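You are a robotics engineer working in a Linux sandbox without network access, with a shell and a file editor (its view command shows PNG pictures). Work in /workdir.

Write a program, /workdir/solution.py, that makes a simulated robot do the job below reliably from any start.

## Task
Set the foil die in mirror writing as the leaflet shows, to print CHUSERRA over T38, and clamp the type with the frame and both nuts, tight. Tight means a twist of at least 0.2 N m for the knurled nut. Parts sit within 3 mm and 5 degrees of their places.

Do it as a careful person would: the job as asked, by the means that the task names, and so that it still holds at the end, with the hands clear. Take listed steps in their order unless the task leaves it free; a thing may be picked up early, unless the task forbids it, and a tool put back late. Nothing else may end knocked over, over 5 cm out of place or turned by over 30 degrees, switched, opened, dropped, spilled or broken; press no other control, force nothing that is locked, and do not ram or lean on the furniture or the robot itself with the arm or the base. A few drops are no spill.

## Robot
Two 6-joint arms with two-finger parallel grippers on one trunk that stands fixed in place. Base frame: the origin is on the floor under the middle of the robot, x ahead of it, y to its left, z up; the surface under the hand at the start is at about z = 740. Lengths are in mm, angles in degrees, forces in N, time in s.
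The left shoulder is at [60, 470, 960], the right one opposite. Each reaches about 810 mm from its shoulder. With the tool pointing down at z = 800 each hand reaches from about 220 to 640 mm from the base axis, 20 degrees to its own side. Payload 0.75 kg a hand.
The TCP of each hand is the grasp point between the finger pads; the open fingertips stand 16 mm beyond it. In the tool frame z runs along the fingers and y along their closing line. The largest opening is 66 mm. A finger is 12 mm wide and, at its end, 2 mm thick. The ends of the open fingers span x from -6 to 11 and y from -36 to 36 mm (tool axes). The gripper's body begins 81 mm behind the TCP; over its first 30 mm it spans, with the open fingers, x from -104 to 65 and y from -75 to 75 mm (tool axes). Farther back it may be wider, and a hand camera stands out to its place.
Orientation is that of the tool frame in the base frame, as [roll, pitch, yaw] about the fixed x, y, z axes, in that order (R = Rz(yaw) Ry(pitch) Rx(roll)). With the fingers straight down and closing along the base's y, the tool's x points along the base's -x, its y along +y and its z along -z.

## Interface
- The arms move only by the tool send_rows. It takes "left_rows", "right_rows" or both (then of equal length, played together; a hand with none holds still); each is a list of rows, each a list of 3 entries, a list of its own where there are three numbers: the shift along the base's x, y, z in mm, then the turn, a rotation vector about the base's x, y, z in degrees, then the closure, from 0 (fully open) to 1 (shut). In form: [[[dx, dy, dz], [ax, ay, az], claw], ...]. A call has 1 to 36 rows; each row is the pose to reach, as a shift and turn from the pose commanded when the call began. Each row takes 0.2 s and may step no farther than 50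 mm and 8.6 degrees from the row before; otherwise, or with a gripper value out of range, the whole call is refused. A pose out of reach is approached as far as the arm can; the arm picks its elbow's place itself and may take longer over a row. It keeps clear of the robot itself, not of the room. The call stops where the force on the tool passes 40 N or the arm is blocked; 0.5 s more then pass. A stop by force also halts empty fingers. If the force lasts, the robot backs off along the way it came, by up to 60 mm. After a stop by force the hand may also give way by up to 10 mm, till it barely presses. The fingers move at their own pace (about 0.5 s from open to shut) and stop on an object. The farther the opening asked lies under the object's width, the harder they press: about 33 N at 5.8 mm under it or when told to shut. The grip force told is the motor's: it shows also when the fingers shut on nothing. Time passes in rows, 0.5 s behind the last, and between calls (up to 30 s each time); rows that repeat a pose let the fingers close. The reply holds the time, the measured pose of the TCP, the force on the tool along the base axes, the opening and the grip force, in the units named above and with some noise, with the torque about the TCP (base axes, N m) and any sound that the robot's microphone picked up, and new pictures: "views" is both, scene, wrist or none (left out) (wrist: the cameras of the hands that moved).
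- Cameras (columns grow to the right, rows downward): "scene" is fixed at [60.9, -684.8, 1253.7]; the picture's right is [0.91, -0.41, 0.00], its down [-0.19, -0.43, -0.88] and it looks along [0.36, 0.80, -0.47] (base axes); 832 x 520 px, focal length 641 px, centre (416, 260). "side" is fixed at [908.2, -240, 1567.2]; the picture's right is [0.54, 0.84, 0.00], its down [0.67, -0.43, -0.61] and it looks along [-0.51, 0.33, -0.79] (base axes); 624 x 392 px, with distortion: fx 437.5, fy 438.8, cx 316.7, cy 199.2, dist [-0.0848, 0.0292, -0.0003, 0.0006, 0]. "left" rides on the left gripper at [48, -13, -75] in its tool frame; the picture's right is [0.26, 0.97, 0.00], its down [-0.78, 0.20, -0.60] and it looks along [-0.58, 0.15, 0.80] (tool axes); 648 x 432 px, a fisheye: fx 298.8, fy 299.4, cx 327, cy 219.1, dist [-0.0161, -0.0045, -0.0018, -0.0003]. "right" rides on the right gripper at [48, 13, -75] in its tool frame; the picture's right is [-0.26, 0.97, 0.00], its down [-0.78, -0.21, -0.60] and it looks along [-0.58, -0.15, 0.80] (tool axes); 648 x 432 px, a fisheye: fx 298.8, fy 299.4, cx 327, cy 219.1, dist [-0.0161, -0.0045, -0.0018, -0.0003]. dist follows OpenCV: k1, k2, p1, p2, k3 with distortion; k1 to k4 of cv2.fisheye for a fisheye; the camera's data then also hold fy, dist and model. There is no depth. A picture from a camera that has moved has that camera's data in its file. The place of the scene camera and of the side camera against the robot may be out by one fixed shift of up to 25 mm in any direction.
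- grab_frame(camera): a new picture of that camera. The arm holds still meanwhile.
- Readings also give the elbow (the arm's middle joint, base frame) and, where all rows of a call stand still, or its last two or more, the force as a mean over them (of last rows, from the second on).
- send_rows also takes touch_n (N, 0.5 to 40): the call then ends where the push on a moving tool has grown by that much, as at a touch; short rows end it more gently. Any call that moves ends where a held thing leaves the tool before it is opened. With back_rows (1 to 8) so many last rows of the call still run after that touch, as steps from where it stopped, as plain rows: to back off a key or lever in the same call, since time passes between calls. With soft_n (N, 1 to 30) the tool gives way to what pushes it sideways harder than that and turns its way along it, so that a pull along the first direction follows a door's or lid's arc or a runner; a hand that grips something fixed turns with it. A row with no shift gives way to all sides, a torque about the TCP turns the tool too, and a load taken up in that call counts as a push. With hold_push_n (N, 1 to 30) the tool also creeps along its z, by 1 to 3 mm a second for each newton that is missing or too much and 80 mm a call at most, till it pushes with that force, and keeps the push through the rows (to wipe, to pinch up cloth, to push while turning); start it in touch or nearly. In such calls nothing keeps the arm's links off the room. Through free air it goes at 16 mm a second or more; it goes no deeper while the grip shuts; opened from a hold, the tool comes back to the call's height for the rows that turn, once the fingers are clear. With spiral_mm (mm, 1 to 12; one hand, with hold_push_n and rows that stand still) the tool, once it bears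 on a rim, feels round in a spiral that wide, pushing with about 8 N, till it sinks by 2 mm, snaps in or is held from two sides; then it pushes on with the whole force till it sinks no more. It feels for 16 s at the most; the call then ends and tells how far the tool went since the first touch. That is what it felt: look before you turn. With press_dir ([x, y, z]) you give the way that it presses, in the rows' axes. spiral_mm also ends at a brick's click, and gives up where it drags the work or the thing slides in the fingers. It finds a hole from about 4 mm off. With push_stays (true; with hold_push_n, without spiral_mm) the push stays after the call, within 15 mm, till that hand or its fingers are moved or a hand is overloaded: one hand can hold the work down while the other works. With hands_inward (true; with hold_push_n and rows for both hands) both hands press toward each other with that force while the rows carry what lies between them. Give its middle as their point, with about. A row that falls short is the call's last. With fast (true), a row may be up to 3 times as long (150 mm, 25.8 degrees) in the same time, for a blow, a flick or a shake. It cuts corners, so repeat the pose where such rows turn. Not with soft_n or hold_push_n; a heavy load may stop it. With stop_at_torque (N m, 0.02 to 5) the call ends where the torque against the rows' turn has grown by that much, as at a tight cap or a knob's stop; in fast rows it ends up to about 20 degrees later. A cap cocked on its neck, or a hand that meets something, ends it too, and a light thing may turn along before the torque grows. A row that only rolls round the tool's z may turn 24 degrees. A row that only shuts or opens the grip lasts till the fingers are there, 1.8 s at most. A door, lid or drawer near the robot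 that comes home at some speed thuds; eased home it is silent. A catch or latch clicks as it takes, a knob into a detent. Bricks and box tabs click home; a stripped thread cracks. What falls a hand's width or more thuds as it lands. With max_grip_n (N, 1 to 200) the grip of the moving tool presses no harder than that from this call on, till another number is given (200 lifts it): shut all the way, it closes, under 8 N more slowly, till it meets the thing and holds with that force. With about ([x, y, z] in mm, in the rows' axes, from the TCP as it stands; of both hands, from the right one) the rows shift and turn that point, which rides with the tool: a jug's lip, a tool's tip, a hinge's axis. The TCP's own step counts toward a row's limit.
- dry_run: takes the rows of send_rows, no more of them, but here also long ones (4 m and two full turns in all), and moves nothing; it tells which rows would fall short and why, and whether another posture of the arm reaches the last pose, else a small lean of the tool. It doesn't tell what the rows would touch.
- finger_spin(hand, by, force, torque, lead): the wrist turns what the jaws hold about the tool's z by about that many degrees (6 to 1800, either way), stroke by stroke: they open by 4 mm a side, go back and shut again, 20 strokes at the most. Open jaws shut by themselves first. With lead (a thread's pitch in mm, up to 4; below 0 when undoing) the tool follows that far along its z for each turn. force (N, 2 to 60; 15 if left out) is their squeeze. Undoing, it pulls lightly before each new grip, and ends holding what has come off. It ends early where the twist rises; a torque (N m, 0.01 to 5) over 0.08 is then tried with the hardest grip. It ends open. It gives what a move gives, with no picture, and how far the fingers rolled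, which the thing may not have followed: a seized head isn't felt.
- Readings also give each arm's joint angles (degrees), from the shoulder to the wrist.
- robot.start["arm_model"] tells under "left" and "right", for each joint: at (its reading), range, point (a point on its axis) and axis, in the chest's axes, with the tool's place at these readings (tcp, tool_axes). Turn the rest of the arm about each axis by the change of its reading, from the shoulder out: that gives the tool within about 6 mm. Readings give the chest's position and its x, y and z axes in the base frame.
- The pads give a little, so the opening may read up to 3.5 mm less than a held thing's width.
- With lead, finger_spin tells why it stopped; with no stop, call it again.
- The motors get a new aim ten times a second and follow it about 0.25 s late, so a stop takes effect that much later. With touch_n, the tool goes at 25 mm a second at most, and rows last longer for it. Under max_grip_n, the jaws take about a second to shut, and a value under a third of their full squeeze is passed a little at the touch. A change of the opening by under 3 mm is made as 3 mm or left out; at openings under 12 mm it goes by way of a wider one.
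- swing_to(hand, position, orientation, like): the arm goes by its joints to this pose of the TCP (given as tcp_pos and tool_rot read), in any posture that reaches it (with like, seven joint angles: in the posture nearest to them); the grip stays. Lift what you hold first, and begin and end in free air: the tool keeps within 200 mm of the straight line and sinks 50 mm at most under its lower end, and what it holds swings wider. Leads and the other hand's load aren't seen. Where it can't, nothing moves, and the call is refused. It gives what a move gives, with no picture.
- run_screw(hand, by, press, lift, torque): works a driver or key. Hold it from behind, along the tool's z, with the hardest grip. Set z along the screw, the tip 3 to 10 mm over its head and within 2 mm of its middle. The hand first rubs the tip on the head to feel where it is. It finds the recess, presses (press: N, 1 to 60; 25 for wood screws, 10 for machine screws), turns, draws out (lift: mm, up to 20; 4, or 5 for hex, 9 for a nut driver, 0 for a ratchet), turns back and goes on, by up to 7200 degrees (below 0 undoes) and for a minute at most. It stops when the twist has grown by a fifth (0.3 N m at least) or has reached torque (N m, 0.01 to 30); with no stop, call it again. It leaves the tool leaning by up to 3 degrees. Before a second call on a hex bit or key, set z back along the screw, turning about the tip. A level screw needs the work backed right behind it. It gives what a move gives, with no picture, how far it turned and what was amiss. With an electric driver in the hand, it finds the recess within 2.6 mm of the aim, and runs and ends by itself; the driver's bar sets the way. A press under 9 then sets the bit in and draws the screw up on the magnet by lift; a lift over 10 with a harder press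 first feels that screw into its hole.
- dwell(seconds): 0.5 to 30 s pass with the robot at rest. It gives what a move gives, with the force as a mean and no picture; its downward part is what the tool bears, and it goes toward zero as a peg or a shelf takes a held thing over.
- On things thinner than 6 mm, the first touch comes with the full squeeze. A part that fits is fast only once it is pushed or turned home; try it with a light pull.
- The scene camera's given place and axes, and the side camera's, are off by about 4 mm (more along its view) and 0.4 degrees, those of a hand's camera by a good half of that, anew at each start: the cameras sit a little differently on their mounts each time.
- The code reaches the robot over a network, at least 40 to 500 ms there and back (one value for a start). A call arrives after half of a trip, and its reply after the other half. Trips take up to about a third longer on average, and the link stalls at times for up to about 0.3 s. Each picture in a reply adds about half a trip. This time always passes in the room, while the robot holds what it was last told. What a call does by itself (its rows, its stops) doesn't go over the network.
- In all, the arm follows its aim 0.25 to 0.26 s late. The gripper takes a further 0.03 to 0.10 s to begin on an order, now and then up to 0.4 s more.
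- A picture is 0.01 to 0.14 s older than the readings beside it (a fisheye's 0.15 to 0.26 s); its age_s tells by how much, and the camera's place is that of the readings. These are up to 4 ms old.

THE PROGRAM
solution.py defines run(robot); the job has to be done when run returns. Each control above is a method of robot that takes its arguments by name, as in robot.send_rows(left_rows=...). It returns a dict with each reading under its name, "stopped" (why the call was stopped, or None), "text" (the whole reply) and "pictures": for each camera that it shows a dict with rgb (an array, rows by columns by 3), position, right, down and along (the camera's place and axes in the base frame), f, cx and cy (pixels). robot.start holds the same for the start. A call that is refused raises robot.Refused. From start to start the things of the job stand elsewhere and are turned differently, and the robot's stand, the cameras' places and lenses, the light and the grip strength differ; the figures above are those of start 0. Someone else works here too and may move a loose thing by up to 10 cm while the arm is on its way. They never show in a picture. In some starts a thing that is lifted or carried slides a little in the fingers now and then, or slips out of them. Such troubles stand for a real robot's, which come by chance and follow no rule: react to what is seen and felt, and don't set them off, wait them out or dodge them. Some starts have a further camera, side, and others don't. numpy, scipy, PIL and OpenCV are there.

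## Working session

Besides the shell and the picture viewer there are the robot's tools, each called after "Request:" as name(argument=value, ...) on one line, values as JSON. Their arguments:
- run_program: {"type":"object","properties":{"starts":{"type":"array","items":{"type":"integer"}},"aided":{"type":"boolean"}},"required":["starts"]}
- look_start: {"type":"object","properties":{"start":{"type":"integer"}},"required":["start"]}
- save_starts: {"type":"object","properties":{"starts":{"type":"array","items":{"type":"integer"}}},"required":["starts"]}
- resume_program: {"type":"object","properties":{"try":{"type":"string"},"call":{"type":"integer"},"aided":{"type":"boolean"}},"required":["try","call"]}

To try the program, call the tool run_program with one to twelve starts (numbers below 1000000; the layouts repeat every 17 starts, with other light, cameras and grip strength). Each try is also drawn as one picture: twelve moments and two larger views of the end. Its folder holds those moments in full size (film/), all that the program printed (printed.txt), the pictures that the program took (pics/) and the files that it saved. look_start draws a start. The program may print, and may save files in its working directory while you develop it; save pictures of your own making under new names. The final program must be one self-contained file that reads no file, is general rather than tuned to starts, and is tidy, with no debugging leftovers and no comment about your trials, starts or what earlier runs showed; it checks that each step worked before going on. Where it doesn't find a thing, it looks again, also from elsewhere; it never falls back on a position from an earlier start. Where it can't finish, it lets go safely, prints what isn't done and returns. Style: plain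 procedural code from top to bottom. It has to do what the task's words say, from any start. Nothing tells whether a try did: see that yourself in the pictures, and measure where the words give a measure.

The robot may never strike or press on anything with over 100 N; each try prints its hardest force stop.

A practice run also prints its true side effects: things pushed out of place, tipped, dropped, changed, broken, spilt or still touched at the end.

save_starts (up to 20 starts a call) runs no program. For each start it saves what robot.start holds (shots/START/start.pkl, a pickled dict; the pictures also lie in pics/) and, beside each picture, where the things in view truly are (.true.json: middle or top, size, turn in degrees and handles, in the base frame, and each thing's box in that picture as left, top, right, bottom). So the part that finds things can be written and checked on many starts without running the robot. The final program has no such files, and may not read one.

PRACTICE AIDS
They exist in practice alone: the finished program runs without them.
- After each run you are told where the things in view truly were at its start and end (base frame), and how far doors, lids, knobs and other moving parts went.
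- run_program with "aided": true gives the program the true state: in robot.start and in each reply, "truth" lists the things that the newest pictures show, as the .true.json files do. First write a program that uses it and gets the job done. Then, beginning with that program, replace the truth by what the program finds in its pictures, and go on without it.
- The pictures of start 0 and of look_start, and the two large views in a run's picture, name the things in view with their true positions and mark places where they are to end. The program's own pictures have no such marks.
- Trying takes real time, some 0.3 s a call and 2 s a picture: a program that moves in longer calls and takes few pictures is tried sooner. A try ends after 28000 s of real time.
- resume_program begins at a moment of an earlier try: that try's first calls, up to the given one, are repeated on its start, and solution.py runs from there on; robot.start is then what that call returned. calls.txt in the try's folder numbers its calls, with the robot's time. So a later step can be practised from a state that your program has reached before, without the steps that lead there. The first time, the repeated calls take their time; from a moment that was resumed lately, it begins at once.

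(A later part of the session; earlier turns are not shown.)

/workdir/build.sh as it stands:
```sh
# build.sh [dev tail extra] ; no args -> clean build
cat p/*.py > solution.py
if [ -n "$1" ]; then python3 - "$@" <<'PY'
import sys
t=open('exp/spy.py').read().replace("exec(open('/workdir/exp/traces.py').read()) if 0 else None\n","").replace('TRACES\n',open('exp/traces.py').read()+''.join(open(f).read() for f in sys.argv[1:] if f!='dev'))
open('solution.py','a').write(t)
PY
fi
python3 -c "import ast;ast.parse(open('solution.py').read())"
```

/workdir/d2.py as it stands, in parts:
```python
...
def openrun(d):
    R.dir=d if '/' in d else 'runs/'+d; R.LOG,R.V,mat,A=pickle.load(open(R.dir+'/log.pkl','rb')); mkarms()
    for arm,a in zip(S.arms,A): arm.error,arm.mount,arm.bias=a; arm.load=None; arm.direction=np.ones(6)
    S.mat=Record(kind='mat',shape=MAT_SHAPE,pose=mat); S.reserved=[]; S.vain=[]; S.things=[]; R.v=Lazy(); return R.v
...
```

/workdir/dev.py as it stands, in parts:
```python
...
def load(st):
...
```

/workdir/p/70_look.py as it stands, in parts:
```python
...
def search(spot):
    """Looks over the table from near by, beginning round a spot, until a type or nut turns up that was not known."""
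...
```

```bash
cd /workdir && cat p/10_geometry.py p/40_camera.py; cut -c1-170 p/45_shapes.py
```

```text
# ---------------------------------------------------------------- geometry

X, Y, Z = 0, 1, 2


def turn(axis, angle):
    angle = np.radians(angle)
    pose = np.tile(np.eye(4), np.shape(angle) + (1, 1))
    a, b = (axis + 1) % 3, (axis + 2) % 3
    pose[..., a, a] = pose[..., b, b] = np.cos(angle)
    pose[..., b, a] = np.sin(angle)
    pose[..., a, b] = -np.sin(angle)
    return pose


def shift(x, y, z):
    place = np.stack(np.broadcast_arrays(x, y, z), -1)
    pose = np.tile(np.eye(4), place.shape[:-1] + (1, 1))
    pose[..., :3, 3] = place
    return pose


def placed(pose, place):
    """The same orientation at another place."""
    pose = pose + 0 * shift(*np.moveaxis(place, -1, 0))
    pose[..., :3, 3] = place
    return pose


def nudged(pose, step):
    """Turns a pose about its origin by the rotation vector step[:3] and shifts it by step[3:]."""
    moved = pose.copy()
    moved[:3, :3] = cv2.Rodrigues(np.radians(step[:3]))[0] @ pose[:3, :3]
    moved[:3, 3] += step[3:]
    return moved


def difference(pose, origin):
    """The step that nudges origin to pose."""
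    spin = Rotation.from_matrix(pose[..., :3, :3] @ np.swapaxes(origin[..., :3, :3], -1, -2))
    return np.concatenate([spin.as_rotvec(degrees=True), pose[..., :3, 3] - origin[..., :3, 3]], -1)


def apply(pose, points):
    return points @ np.swapaxes(pose[..., :3, :3], -1, -2) + pose[..., None, :3, 3]


def norm(vectors):
    return np.linalg.norm(vectors, axis=-1)


def unit(vectors):
    return vectors / np.maximum(norm(vectors), 1e-9)[..., None]


def heading(pose):
    return np.degrees(np.arctan2(pose[..., 1, 0], pose[..., 0, 0]))


def lean(pose):
    return np.degrees(np.arccos(np.clip(pose[..., 2, 2], -1, 1)))


def grid(*axes):
    """All combinations of the given values, as one flat array for each axis."""
    return [values.ravel() for values in np.meshgrid(*axes, indexing="ij")]


def best_of(entries, default=None):
    """The entry whose first item is the highest."""
    return max(entries, key=lambda entry: entry[0], default=default)


inverse = np.linalg.inv
DOWN = turn(Y, 180)


# ---------------------------------------------------------------- pictures

# A finger as convex pieces; x and z in the tool frame, y from the middle of the jaws when they are shut.
FINGER = [np.array([(x, y, z) for x, z, *across in piece for y in across]) for piece in (
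    [(6, 16.4, 0.2, 2.5), (-3.4, 16.4, 0.2, 2.5), (17, -37, 5.5, 26), (-22, -37, 5.5, 26)],
    [(17, -37, 5.5, 26), (23.6, -44, 6.2, 28), (26, -51, 6.8, 30), (22, -58, 7.4, 30), (-28, -56, 7, 28), (-22, -37, 5.5, 26)],
    [(17, -58, 7.5, 31), (17, -80, 9, 31), (-21, -58, 7.5, 31), (-21, -80, 9, 31)])]


def on_both_fingers(points, width):
    return [(points + [0, width / 2, 0]) * [1, side, 1] for side in (1, -1)]


def bent(angle, lens):
    square = angle * angle
    return 1 + square * (lens[0] + square * (lens[1] + square * (lens[2] + square * lens[3])))


def pixels(view, local):
    """Where points given in the camera's own axes show in its fisheye picture."""
    radius = np.hypot(local[..., 0], local[..., 1]) + 1e-9
    angle = np.arctan2(radius, local[..., 2])
    return local[..., :2] * (angle * bent(angle, view.lens) / radius)[..., None] * view.focal + view.centre


def project(view, points):
    return pixels(view, (points - view.pose[:3, 3]) @ view.pose[:3, :3])


def rays(view, spots):
    flat = (spots - view.centre) / view.focal
    angle = norm(flat)
    for _ in range(5):
        angle = norm(flat) / bent(angle, view.lens)
    return np.concatenate([unit(flat) * np.sin(angle)[..., None], np.cos(angle)[..., None]], -1) @ view.pose[:3, :3].T


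def at_height(view, spots, height):
    ray = rays(view, spots)
    return view.pose[:3, 3] + ray * ((height - view.pose[2, 3]) / np.minimum(ray[..., 2], -0.05))[..., None]


def sample(image, spots):
    """The picture's values at any array of pixel positions; zero outside it."""
    flat = spots.reshape(-1, 2).astype(np.float32)
    padded = np.resize(flat, (len(flat) // 1024 + 1, 1024, 2))
    values = cv2.remap(np.asarray(image, np.float32), padded, None, cv2.INTER_LINEAR)
    return values.reshape((-1,) + image.shape[2:])[:len(flat)].reshape(spots.shape[:-1] + image.shape[2:])


def light(view):
    """The picture in linear light."""
    return cv2.LUT(view.rgb, np.linspace(0, 1, 256, dtype=np.float32) ** 2.2)


def outline(view, points):
    """The outline of a convex body in the picture."""
    sight = points - view.pose[:3, 3]
    axis = unit(unit(sight).mean(0))
    across = np.linalg.svd(axis[None])[2][1:]
    corners = points[cv2.convexHull((sight @ across.T / (sight @ axis)[:, None]).astype(np.float32), returnPoints=False).ravel()]
    return project(view, np.linspace(corners, np.roll(corners, -1, 0), 8, endpoint=False, axis=1).reshape(-1, 3))


def painted(view, bodies, grow=0):
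    """Mask of the pixels that convex bodies cover."""
    mask = np.zeros(view.rgb.shape[:2], np.uint8)
    for body in bodies:
        cv2.fillPoly(mask, [np.round(outline(view, body) * 8).astype(np.int32)], 1, shift=3)
    return cv2.dilate(mask, cv2.getStructuringElement(cv2.MORPH_ELLIPSE, (2 * grow + 1,) * 2)) > 0


def clear_of_fingers(view, margin):
    tool = view.pose @ inverse(view.arm.mount)
    fingers = [apply(tool, side) for piece in FINGER for side in on_both_fingers(piece, view.opening)]
    rows, columns = np.indices(view.rgb.shape[:2])
    inside = np.hypot(columns - view.centre[0], rows - view.centre[1]) < 1.05 * view.focal[0]
    return inside & ~painted(view, fingers, margin)


def given_pose(picture):
    pose = shift(*picture["position"])
    pose[:3, :3] = Rotation.from_matrix(np.array([picture["right"], picture["down"], picture["along"]]).T).as_matrix()
    return pose


def new_view(arm, margin=3):
    """The hand camera's picture in the last reply, with its colours sorted out."""
    picture = S.reply["pictures"][arm.name]
    q = read_joints(arm)
    view = Record(arm=arm, q=q, opening=opening(arm), pose=true_pose(arm, q) @ arm.mount, rgb=picture["rgb"],
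                  focal=np.array([picture["f"], picture["fy"]]), centre=np.array([picture["cx"], picture["cy"]]),
                  lens=picture["dist"])
    view.clear = clear_of_fingers(view, margin)
    smooth = cv2.GaussianBlur(view.rgb.astype(np.float32), (0, 0), 0.8)
    red, green, blue = np.moveaxis(np.log(smooth + 6), -1, 0)
    blue, yellow, bright = blue - red, green - (blue + red) / 2, smooth.mean(-1)
    lit = view.clear & (bright > 40)
    counts, levels = np.histogram(blue[lit], np.arange(-0.1, 0.9, 0.02))
    counts = np.convolve(counts, np.ones(3), "same")
    mat = lit & (blue > levels[np.flatnonzero(counts >= counts.max() / 4)[-1]] - 0.08)
    if mat.sum() > 4000 and np.median(blue[mat]) > arm.mat_colour[0] - 0.12:
        arm.mat_colour = np.median(blue[mat]), np.median(yellow[mat])
    blue, yellow = blue - arm.mat_colour[0], yellow - arm.mat_colour[1]
    view.blue, view.bright = np.float16(blue), np.uint8(bright)
    view.brass = np.float16(np.clip((yellow - 0.085 - np.clip(bright - 200, 0, 30) / 700) / 0.04, -1, 1))
    view.steel = np.float16(np.clip(np.minimum(-blue - 0.12, 0.43 + blue - 2 * yellow) / 0.05, -1, 1) * lit)
    return view


# ---------------------------------------------------------------- shapes of the things

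MAT_SIZE = np.array([236.0, 640.0])
WIDTHS = dict(zip("CHUSERAT386BO", (14.3, 15.7, 14.7, 12.1, 13.3, 14.5, 15.4, 14, 12, 13, 13, 14, 15)))
TYPE_HEIGHT, FACE_HEIGHT, FOOT_HEIGHT = 28.0, 26.5, 8.0
HOLDER_TOP, POCKET_FLOOR, STUD_TOP, STUD_X, ROW_Y = 20.0, 13.0, 40.0, 75.0, 18.0
FRAME_SEAT = POCKET_FLOOR + FOOT_HEIGHT

# The faces of the type from above, one digit of brightness for each square mm.
FACES = {"CHUSERA": """
.............. 1111111..111111. ..111...111111. ....1111...1 111111111111. 1......111111. 1..111333111133
.3567777631... 1577776226777751 167773.26788761 .267777752.. 1578777777763 ...13677777773 .....27872...11
178644579962.. .36997311379963. .27831..279972. .4986456883. .68655579974. ..15996559983. .....49995....1
184....169971. ..4996....6994.. ..67.....6996.. .494...1697. .661...6996.. ..2896..28971. ....1699871...1
173.....28994. ..4996....6994.. ..67.....6996.. .371...16981 .44....6996.. ..4995..28971. ....2898573...1
.2.......6997. ..4996....6994.. ..671....6996.. ..1..1368983 .1121..6995.. ..4995..28971. ....4997275...1
.........59981 ..499611116994.. ..671....6996.. ..136789997. ..164.16995.. ..2896..28971. ....6995.571..1
.........49983 ..499877778994.. ..671....6996.. .2689999973. ..178778995.. ..16984248971. ...28992.283..1
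.........59983 ..599755558994.. ..671....6996.. 1699998752.. ..177568995.. ...1699889971. ...499821275..1
.........59981 ..4996....6994.. ..671....6996.. 49997531.... ..163..6995.. ....599538971. ...6998888971.1
141......6997. ..4996....6994.. ..571....6995.. 49962....141 12.2...6995.. ...3897118971. ..28995334583.1
471.....28994. ..4996....6994.. ..482...17994.. 4994.....383 461....6995.. ..17994.28971. ..49971...175.1
483....169961. ..4996....6994.. ..2861.159982.. 1895....1584 482....6995.. ..49971.28971. .17995.....571.
388644579861.. .269972..379952. ...488779984... .48864457884 486554579973. .38983.148973. .489961...15851
.356677652.... 1678876226787751 ....3677752.... ..2577776641 3788878888871 37775..3777761 1677773...46763
.............. 1111111..111111. ......111...... ............ 111111111111. .111.......11. ..............1""", "T386BO": """
.1111111111111 .....1111... ............. ............. .............. .......11......
16877777777763 ..146777763. ..136777641.. .146777531... ...35677777751 ...146676642...
18755799755683 .1689855696. .16897479861. .2886579862.. ..48986689963. ..268865689741.
173..5996..273 .49994..286. .38983.38984. .286..169961. .17995.17994.. .279841.138983.
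172..4996..161 .59982...54. .59982.28995. .163...38994. .28983.17994.. .59961....59961
.2...4996...2. .49993...... .49982.28994. .......18996. .17993.17994.. .7994.....39983
.....5996..... .16997321... .27995259972. ...3454489981 ..4896237994.. 18983.....28994
.....5996..... ..3799874... ..379888973.. .168988899981 ..2699889994.. 38983.....28994
.....5996..... .26897552... .16896359862. .599952279983 .27986448993.. 38983.....28994
.....5996..... 179972...... .59971.17995. 189971..79981 .6996..17983.. 38983.....28994
.....5996..... 38995.....1. 17996...79971 18997..179971 17994..17993.. 17994.....39983
.....5996..... 38995....361 17996...69971 18997..28995. 17994...7993.. .5995.....59961
.....5996..... 179972...583 .69971.17996. .69981.49982. .6995..17994.. .38983...27983.
...13699731... .37997445881 .27996469972. .3899548984.. .379854589952. ..489743479841.
...37788873... ..246777765. ..256777652.. ..25787762... ..257777777751 ...367777753...
....111111.... .....1111... .....111..... ....1111..... .....111111111 .....13331....."""}
GLYPHS = {glyph: cv2.resize(np.float32([list(row) for row in rows.replace(".", "0").split()[index::len(glyphs)]]), None,
                            fx=4, fy=4, interpolation=cv2.INTER_CUBIC)[2:-2, 2:-2]
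          for glyphs, rows in FACES.items() for index, glyph in enumerate(glyphs)}


def ring(corners):
    corners = np.array(corners, float)
    return np.stack([corners, np.roll(corners, -1, 0)], 1)


def rectangle(x, y0, y1, z):
    return ring([(-x, y0, z), (x, y0, z), (x, y1, z), (-x, y1, z)])


def circle(x, z, radius, count=16):
    angle = np.arange(count) * 2 * np.pi / count
    return ring(np.c_[x + radius * np.cos(angle), radius * np.sin(angle), np.full(count, z)])


def prism(lower, upper):
    return np.concatenate([lower, upper, np.stack([lower[:, 0], upper[:, 0]], 1)])


def block(x, y0, y1, z0, z1):
    return prism(rectangle(x, y0, y1, z0), rectangle(x, y0, y1, z1))


def new_shape(edges, boxes, spacing):
    """A shape has points along its edges, to be looked for in pictures, and boxes (x0, y0, z0, x1, y1, z1) that hide things."""
    edges = np.concatenate(edges)
    span = edges[:, 1] - edges[:, 0]
    counts = np.maximum(norm(span) // spacing, 1).astype(int)
    which = np.repeat(np.arange(len(edges)), counts)
    share = np.concatenate([np.arange(1, count + 1) / (count + 1) for count in counts])
    return Record(points=edges[which, 0] + span[which] * share[:, None], along=unit(span)[which], which=which,
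                  boxes=np.sort(np.reshape(boxes, (-1, 2, 3)).astype(float), 1))


def type_shape(glyph):
    """The edges of a type's body and, where it is known, of its glyph, which outshine those round the face."""
    x = WIDTHS.get(glyph, 14) / 2
    profile = [(12, 0), (12, FOOT_HEIGHT), (8, FOOT_HEIGHT), (8, FACE_HEIGHT)]
    profile += [(-y, z) for y, z in profile[::-1]]
    edges = [prism(*(ring([(side, y, z) for y, z in profile]) for side in (-x, x)))]
    if glyph:
        edges = [edges[0][edges[0][..., 2].min(1) < FACE_HEIGHT]]
        fine = cv2.resize(GLYPHS[glyph], None, fx=4, fy=4, interpolation=cv2.INTER_CUBIC)
        for contour in cv2.findContours(np.uint8(fine > 4.5), cv2.RETR_LIST, cv2.CHAIN_APPROX_NONE)[0]:
            corners = (contour[::20, 0] - np.array(fine.shape[::-1]) / 2 + 0.5) * [1, -1] / 16
            edges.append(ring(np.c_[corners, np.full(len(corners), TYPE_HEIGHT - 0.3)]))
    return new_shape(edges, [(-x, -12, 0, x, 12, FOOT_HEIGHT), (-x, -8, 0, x, 8, FACE_HEIGHT)], 1.6)


def plate_boxes(x, y, long_x, short_x, near, far, z0, z1):
    """The boxes that make up a plate with a long and a short opening."""
    return ([(-x, y0, z0, x, y1, z1) for y0, y1 in ((far, y), (-near, near), (-y, -far))]
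            + [(side * end, 0, z0, side * x, row * y, z1) for side in (1, -1) for end, row in ((long_x, 1), (short_x, -1))])


MAT_SHAPE = new_shape([block(118, -320, 320, TABLE - MAT, 0)], [(-118, -320, TABLE - MAT, 118, 320, 0)], 8)
HOLDER_SHAPE = new_shape(
    [block(92.3, -40, 40, 0, HOLDER_TOP), block(59, 5.4, 30.6, POCKET_FLOOR, HOLDER_TOP),
     block(20.5, -30.6, -5.4, POCKET_FLOOR, HOLDER_TOP)],
    plate_boxes(92.3, 40, 59, 20.5, 5.4, 30.6, 0, HOLDER_TOP) + [(-92.3, -40, 0, 92.3, 40, POCKET_FLOOR)]
    + [(x - 4, -4, 0, x + 4, 4, STUD_TOP) for x in (-STUD_X, STUD_X)], 3)
FRAME_SHAPE = new_shape(
    [block(90, -30, 30, 0, 8), block(59.7, 9.2, 26.8, 0, 8), block(21.3, -26.8, -9.2, 0, 8),
     circle(STUD_X, 8, 4.6), circle(-STUD_X, 8, 4.6)], plate_boxes(90, 30, 59.7, 21.3, 9.2, 26.8, 0, 8), 3)
NUT_SHAPE = new_shape([circle(0, 10, 13, 32), circle(0, 0, 13, 32), circle(0, 10, 4)],
                      [(-x, -y, 0, x, y, 10) for x, y in ((12.4, 3.4), (11.1, 6.4), (9.1, 9.1), (6.4, 11.1), (3.4, 12.4))], 3)
TYPE_SHAPES = {glyph: type_shape(glyph) for glyph in [*WIDTHS, None]}


def type_skin():
    """Patches of a type's surface: their middles, and their normals as long as their areas."""
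    patches = []
    for low, high in np.array([[(-7, -12, 0), (7, 12, FOOT_HEIGHT)], [(-7, -8, FOOT_HEIGHT), (7, 8, TYPE_HEIGHT - 0.5)]]):
        for axis in np.eye(3):
            cells = np.maximum(np.round((high - low) * (1 - axis) / 4), 1)
            middles = np.stack(grid(*[(np.arange(count) + 0.5) / count for count in cells]), 1)
            area = np.prod(((high - low) / cells)[axis == 0])
            patches += [np.r_[low + (high - low) * (middle + axis * side / 2), axis * side * area] for middle in middles for side in (-1, 1)]
    patches = np.array(patches)
    return patches[(np.abs(patches[:, 2] - FOOT_HEIGHT) > 0.1) | (np.abs(patches[:, 1]) > 8)]


def nut_skin():
    patches = []
    for x, y, _ in circle(0, 0, 1)[:, 0]:
        patches += [(13 * x, 13 * y, z, 17 * x, 17 * y, 0) for z in (1.7, 5, 8.3)]
        patches += [(radius * x, radius * y, 10, 0, 0, 1.2 * radius) for radius in (5.5, 8.5, 11.5)]
    return np.array(patches)


def in_rows(points, width):
    """Which points of the holder or the frame lie in one of the two rows, taken to be so wide."""
    x, y = points[..., 0], points[..., 1]
    return (np.abs(np.abs(y) - ROW_Y) < width / 2) & (np.abs(x) < np.where(y > 0, 61, 23))


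def frame_skin():
    patches = np.stack(grid(np.linspace(-86, 86, 21), [-28.4, -22, -14, -6, 0, 6, 14, 22, 28.4], 8, 0, 0, 55), 1)
    return patches[~in_rows(patches, 18)]


SKINS = {"type": type_skin(), "nut": nut_skin(), "frame": frame_skin()}
```

```bash
cd /workdir && cat p/60_calibrate.py; sed -n 55,120p p/80_holder.py; cat > t.py <<'E'
import pickle,glob,collections,re
from d2 import *
C=collections.Counter()
for d in sorted(glob.glob('runs/03[01]_start*')):
    LOG=pickle.load(open(d+'/log.pkl','rb'))[0]
    for k,kw,r in LOG:
        for l in r['text'].split('\n'):
            if re.search('sound|hear|crack|thud|click',l): C[re.sub(r'[0-9.]+','N',l)[:80]]+=1
print(C)
E
python3 t.py
```

```text
# ---------------------------------------------------------------- the mat and the arms' errors

# The ways in which an arm may be off, each at its likely size: six joints, the shoulder's place, two tilts of the camera.
ERROR_MODES = np.diag([0.35, 0.25, 0.3, 2.5, 1.5, 2.5, 2, 1.6, 1.6, 0.15, 0.15])
ERROR_MODES[3, 0], ERROR_MODES[4, 6] = -0.75, 5.5
FINGER_EDGES = np.array([[(6.5, 0.2, 16.4), (-1.9, 0.2, 16.4)], [(8, 3.2, 16.4), (16.3, 19.7, -24)], [(-1.9, 0.2, 16.4), (-20.8, 5.4, -37)]])


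def find_mat_roughly(views):
    """The place of the rectangle that covers the most blue and the least else."""
    x, y = np.meshgrid(np.arange(100, 900, 8.0), np.arange(-640, 640, 8.0), indexing="ij")
    votes = np.zeros(x.shape, np.float32)
    for view in views:
        points = np.dstack([x, y, np.full(x.shape, MAT)])
        blue = np.where((view.blue > -0.13) & (view.bright > 30), 1, -0.6).astype(np.float32)
        votes += sample(blue * view.clear, project(view, points)) * unit(view.pose[:3, 3] - points)[..., 2] ** 2
    best = cv2.boxFilter(votes, -1, tuple((MAT_SIZE[::-1] / 8).astype(int)), borderType=cv2.BORDER_CONSTANT).argmax()
    return shift(x.flat[best], y.flat[best], MAT)


def mat_rim(view):
    """Sight lines, in the camera's axes, to points where the blue mat meets the table."""
    mask = cv2.morphologyEx(((view.blue > -0.16) & (view.bright > 15)).astype(np.uint8), cv2.MORPH_OPEN, np.ones((5, 5)))
    spots, normals = [np.zeros((0, 2))], [np.zeros((0, 2))]
    for contour in cv2.findContours(mask, cv2.RETR_EXTERNAL, cv2.CHAIN_APPROX_NONE)[0]:
        if cv2.contourArea(contour) > 1500:
            path = contour[:, 0].astype(float)
            along = unit(np.roll(path, -4, 0) - np.roll(path, 4, 0))
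            spots.append(path[::5])
            normals.append(along[::5, ::-1] * [-1, 1])
    spots, normals = np.concatenate(spots), np.concatenate(normals)
    steps = np.arange(-3, 5.1, 0.5)
    across = spots[:, None] + normals[:, None] * steps[:, None]
    grey = sample(light(view), across) @ [0.3, 0.6, 0.1]
    good = ((sample(view.clear, across).min(1) > 0.99) & (grey[:, -1] > 2.5 * grey[:, 0]) & (sample(view.blue, across[:, 0]) > -0.1)
            & (sample(view.blue, across[:, -1]) < -0.28) & (sample(view.steel, across[:, -1]) < 0))
    share = np.clip((grey - grey[:, :1]) / np.maximum(grey[:, -1:] - grey[:, :1], 0.01), 0, 1)
    offset = steps[-1] + 0.25 - share.sum(1) * 0.5
    return rays(view, (spots + normals * offset[:, None])[good]) @ view.pose[:3, :3]


def rim_misses(camera, sights, mat):
    """By how many milliradians the sight lines miss the mat's outline."""
    local = inverse(mat) @ camera
    ray = np.einsum("...ij,...j->...i", local[..., :3, :3], sights)
    drop = np.maximum(-ray[:, 2], 0.15)
    misses = []
    for height in (0, TABLE - MAT):
        spot = local[..., :2, 3] + ray[:, :2] * ((local[..., 2, 3] - height) / drop)[:, None]
        misses.append((np.abs(spot) - MAT_SIZE / 2).max(1))
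    return np.minimum(*misses) * 1000 * drop**1.5 / local[..., 2, 3]


def set_errors(values):
    for arm, own in zip(S.arms, values.reshape(2, -1) @ ERROR_MODES):
        arm.error = own[:9]
        arm.mount = nudged(shift(0, 0, 16), np.r_[own[9:], 0, 0, 0, 0]) @ shift(0, 0, -16) @ arm.plain_mount


def cameras(views):
    return np.concatenate([true_pose(arm, np.array([view.q for view in views if view.arm is arm])) @ arm.mount for arm in S.arms])


def calibrate_roughly(views):
    """Finds the mat's pose and the arms' errors from the mat's rim. The views come sorted by arm."""
    start, rims = S.mat.pose, [mat_rim(view) for view in views]

    def misses(values, scale):
        S.mat.pose = start @ shift(values[0], values[1], 0) @ turn(Z, values[2])
        set_errors(values[3:])
        miss = rim_misses(np.repeat(cameras(views), [len(rim) for rim in rims], 0), np.concatenate(rims), S.mat.pose) / scale
        return np.r_[np.sign(miss) * np.sqrt(np.log1p(miss**2)) / 2, values[2] / 3, values[3:]]

    values = np.zeros(3 + 2 * len(ERROR_MODES))
    for scale in (60, 20, 8, 4):
        values = least_squares(misses, values, args=(scale,), x_scale="jac", max_nfev=12).x
    misses(values, 1)
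    S.errors = values[3:]


def calibrate(views):
    """Refines the arms' errors together with the places of the mat and the known things. The views come sorted by arm."""
    count, things = len(S.errors), [S.mat] + S.things
    for reach in (4, 3, 2, 2):
        trials = []
        for values in S.errors + np.r_[np.eye(count) / 100, np.zeros((1, count))]:
            set_errors(values)
            trials.append(cameras(views))
        effects = np.array([difference(trial, trials[-1]) * 100 for trial in trials[:-1]])
        normal = np.diag(np.r_[np.ones(count), np.full(3 * len(things), 0.02)])
        pull = np.r_[-S.errors, np.zeros(3 * len(things))]
        for view, pose, effect in zip(views, trials[-1], effects.swapaxes(0, 1)):
            view.pose, rows = pose, []
            for index, thing in enumerate(things):
                points, misses, slopes, weights = edge_misses(view, thing, S.things, reach)
                row = np.zeros((len(points), len(pull) + 2))
                row[:, :count] = -np.c_[np.radians(np.cross(points - pose[:3, 3], slopes)), slopes] @ effect.T
                row[:, count + 3 * index:][:, :3] = np.c_[np.radians(np.cross(points - thing.pose[:3, 3], slopes))[:, 2], slopes[:, :2]]
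                row[:, -2:] = np.c_[misses, weights / (1 + (misses * 3 / reach) ** 2) / reach**2]
                rows.append(row)
            slopes, misses, trust = np.split(np.concatenate(rows), [-2, -1], 1)
            normal += slopes.T @ (slopes * trust)
            pull += (slopes * trust * misses).sum(0)
        step = np.linalg.solve(normal, pull)
        S.errors = S.errors + step[:count]
        for thing, (spin, x, y) in zip(things, step[count:].reshape(-1, 3)):
            thing.pose = nudged(thing.pose, np.array([0, 0, spin, x, y, 0]))
    set_errors(S.errors)
    for view, pose in zip(views, cameras(views)):
        view.pose = pose


def fit_mount(arm, views):
    """Finds how the camera sits on the hand, from the open fingers' outline in the mean of many pictures."""
    view = Record(**vars(views[0]))
    view.pose, view.clear = arm.mount, np.ones_like(view.clear)
    view.rgb = np.uint8(np.rint(np.mean([one.rgb for one in views], 0, np.float32)))
    shape = new_shape(on_both_fingers(FINGER_EDGES, WIDEST), [], 1.5)
    spots = project(view, shape.points)
    normals = unit(project(view, shape.points + shape.along) - spots)[:, ::-1] * [-2, 2]
    shifts = np.stack(grid(*[np.arange(-9, 9.1)] * 3), 1)
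    spots, shade = project(view, shape.points + shifts[:, None]), np.sqrt(light(view).mean(-1))
    best = np.abs(sample(shade, spots + normals) - sample(shade, spots - normals)).sum(1).argmax()
    fingers = Record(shape=shape, pose=shift(*shifts[best]))
    motion, _ = fit([view], [fingers], [0.1, 0.1, 0.1, 2, 2, 2], (4, 2, 2), pivot=arm.mount[:3, 3])
    arm.mount = arm.plain_mount = inverse(motion @ fingers.pose) @ arm.mount


def drag(end, step):
    """Slides one end of the holder over the mat by its stud, with the fingers closing along the way if they can."""
    stud = apply(S.holder.pose, STUDS)[end]
    yaw, tilt = grid(np.arange(0, 360, 15), np.arange(-45, 46, 5))
    grips = turn(Z, yaw) @ DOWN @ turn(Y, tilt) @ shift(*-PAD)
    cost = (efforts(shift(*stud) @ grips, 22, room_without()) + efforts(shift(*stud + 1.4 * step) @ grips, 22, room_without(S.holder))
            - np.tile(np.abs(grips[:, :3, 1] @ unit(step)), 2))
    if np.isinf(cost.min()):
        raise Unfinished("the holder's studs are out of reach")
    arm, grip = easiest(cost, grips)
    set_jaws(arm, 22)
    view = look(arm, overlook(arm, shift(*stud) @ grip))
    see_holder(view, stud)
    if not clear_up([view], around(stud + step, 110)):
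        if close_on(arm, shift(*apply(S.holder.pose, STUDS)[end]) @ grip, 8.4):
            set_pose(S.holder, shift(*pull(arm, step, 4)) @ S.holder.pose)
        see_holder(let_go(arm, 22), apply(S.holder.pose, STUDS)[end], 20)


def way_is_clear(plate, way):
    """Tells whether a plate can slide through some poses. If not, it moves one thing out of their way."""
    S.reserved = list(apply(way, rectangle(102, -52, 52, HOLDER_TOP)[:, 0]))
    in_the_way = [thing for thing in movable() if thing is not plate and gap_to_plate(thing, way[None])[0] < 16]
    if in_the_way:
        advance(in_the_way[0], None)
    return not in_the_way


def rake_frame():
    """Draws the frame towards an arm, with the shut fingers in the higher of its windows."""
    yaw, tilt = grid(np.arange(0, 360, 15), np.arange(-40, 41, 5))
    window = lambda: max(apply(S.frame.pose, np.array([(0, ROW_Y, 4), (0, -ROW_Y, 4)])), key=lambda spot: spot[2])
    hooks = turn(Z, yaw) @ DOWN @ turn(Y, tilt) @ shift(0, 0, -FINGER_POINTS[:, 2].max())
    cost = efforts(shift(*window()) @ hooks, 0, room_without(S.frame))
    if np.isinf(cost.min()):
        raise Unfinished("the frame is out of reach")
    arm, hook = easiest(cost, hooks)
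    step = 35 * unit((arm.shoulder - window()) * [1, 1, 0])
    if way_is_clear(S.frame, shift(*step)[None] @ S.frame.pose):
        set_jaws(arm, WIDEST)
        if still_there(S.frame, look(arm, overlook(arm, shift(*window()) @ hook))):
            set_jaws(arm, 0)
            land(arm, shift(*window() + 15 * UP) @ hook, 1.2)
            move(arm, shift(*window() - 3 * UP) @ hook, pace=3)
            set_pose(S.frame, shift(*pull(arm, step, 6)) @ S.frame.pose)
            move(arm, shift(0, 0, 40) @ arm.goal)
            set_jaws(arm, WIDEST)
        find_again(S.frame)


def holder_in_reach():
    """One step of walking the holder, stud by stud, to where the arms reach it; its way is cleared first. Tells if it is there."""
    if stud_reach(S.holder.pose) < REACH - (10 if S.holder.target is not None else 4):
        S.holder.target, S.reserved = None, []
        return True
    if S.holder.target is None:
        S.holder.target = holder_target()
    if way_is_clear(S.holder, way_of_holder(S.holder.target[None])[0]):
        steps = (apply(S.holder.target, STUDS) - apply(S.holder.pose, STUDS)) * [1, 1, 0]
        end = norm(steps).argmax()
        drag(end, unit(steps[end]) * np.clip(norm(steps[end]), 10, 30))
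    return False


Counter()
```

```bash
cd /workdir && bash build.sh dev && cat tsum.sh && df -h . | tail -1
```

```text
# tsum.sh NNN: summary of a dev batch
R=$(ls runs | grep ^$1); python3 tend.py $R | grep -v before | sed -E "s, +, ,g"
for r in $R; do echo "== $r $(head -3 runs/$r/printed.txt) done=$(grep -c DONE runs/$r/trace.txt) $(grep -E "stroke ->|turn_nut" runs/$r/trace.txt | awk '/stroke/{s=$5} /turn_nut.* 0.3 /{printf "%s ",s}')"; grep -E "STOPPED|SHORT|raises" runs/$r/trace.txt | grep -vE "advance raises|it sank|STOPPED.*held thing" | sed -E 's/ +/ /g; s/stopped in row//' | cut -c1-110; done
/dev/vda        252G   16G   66G  20% /
```

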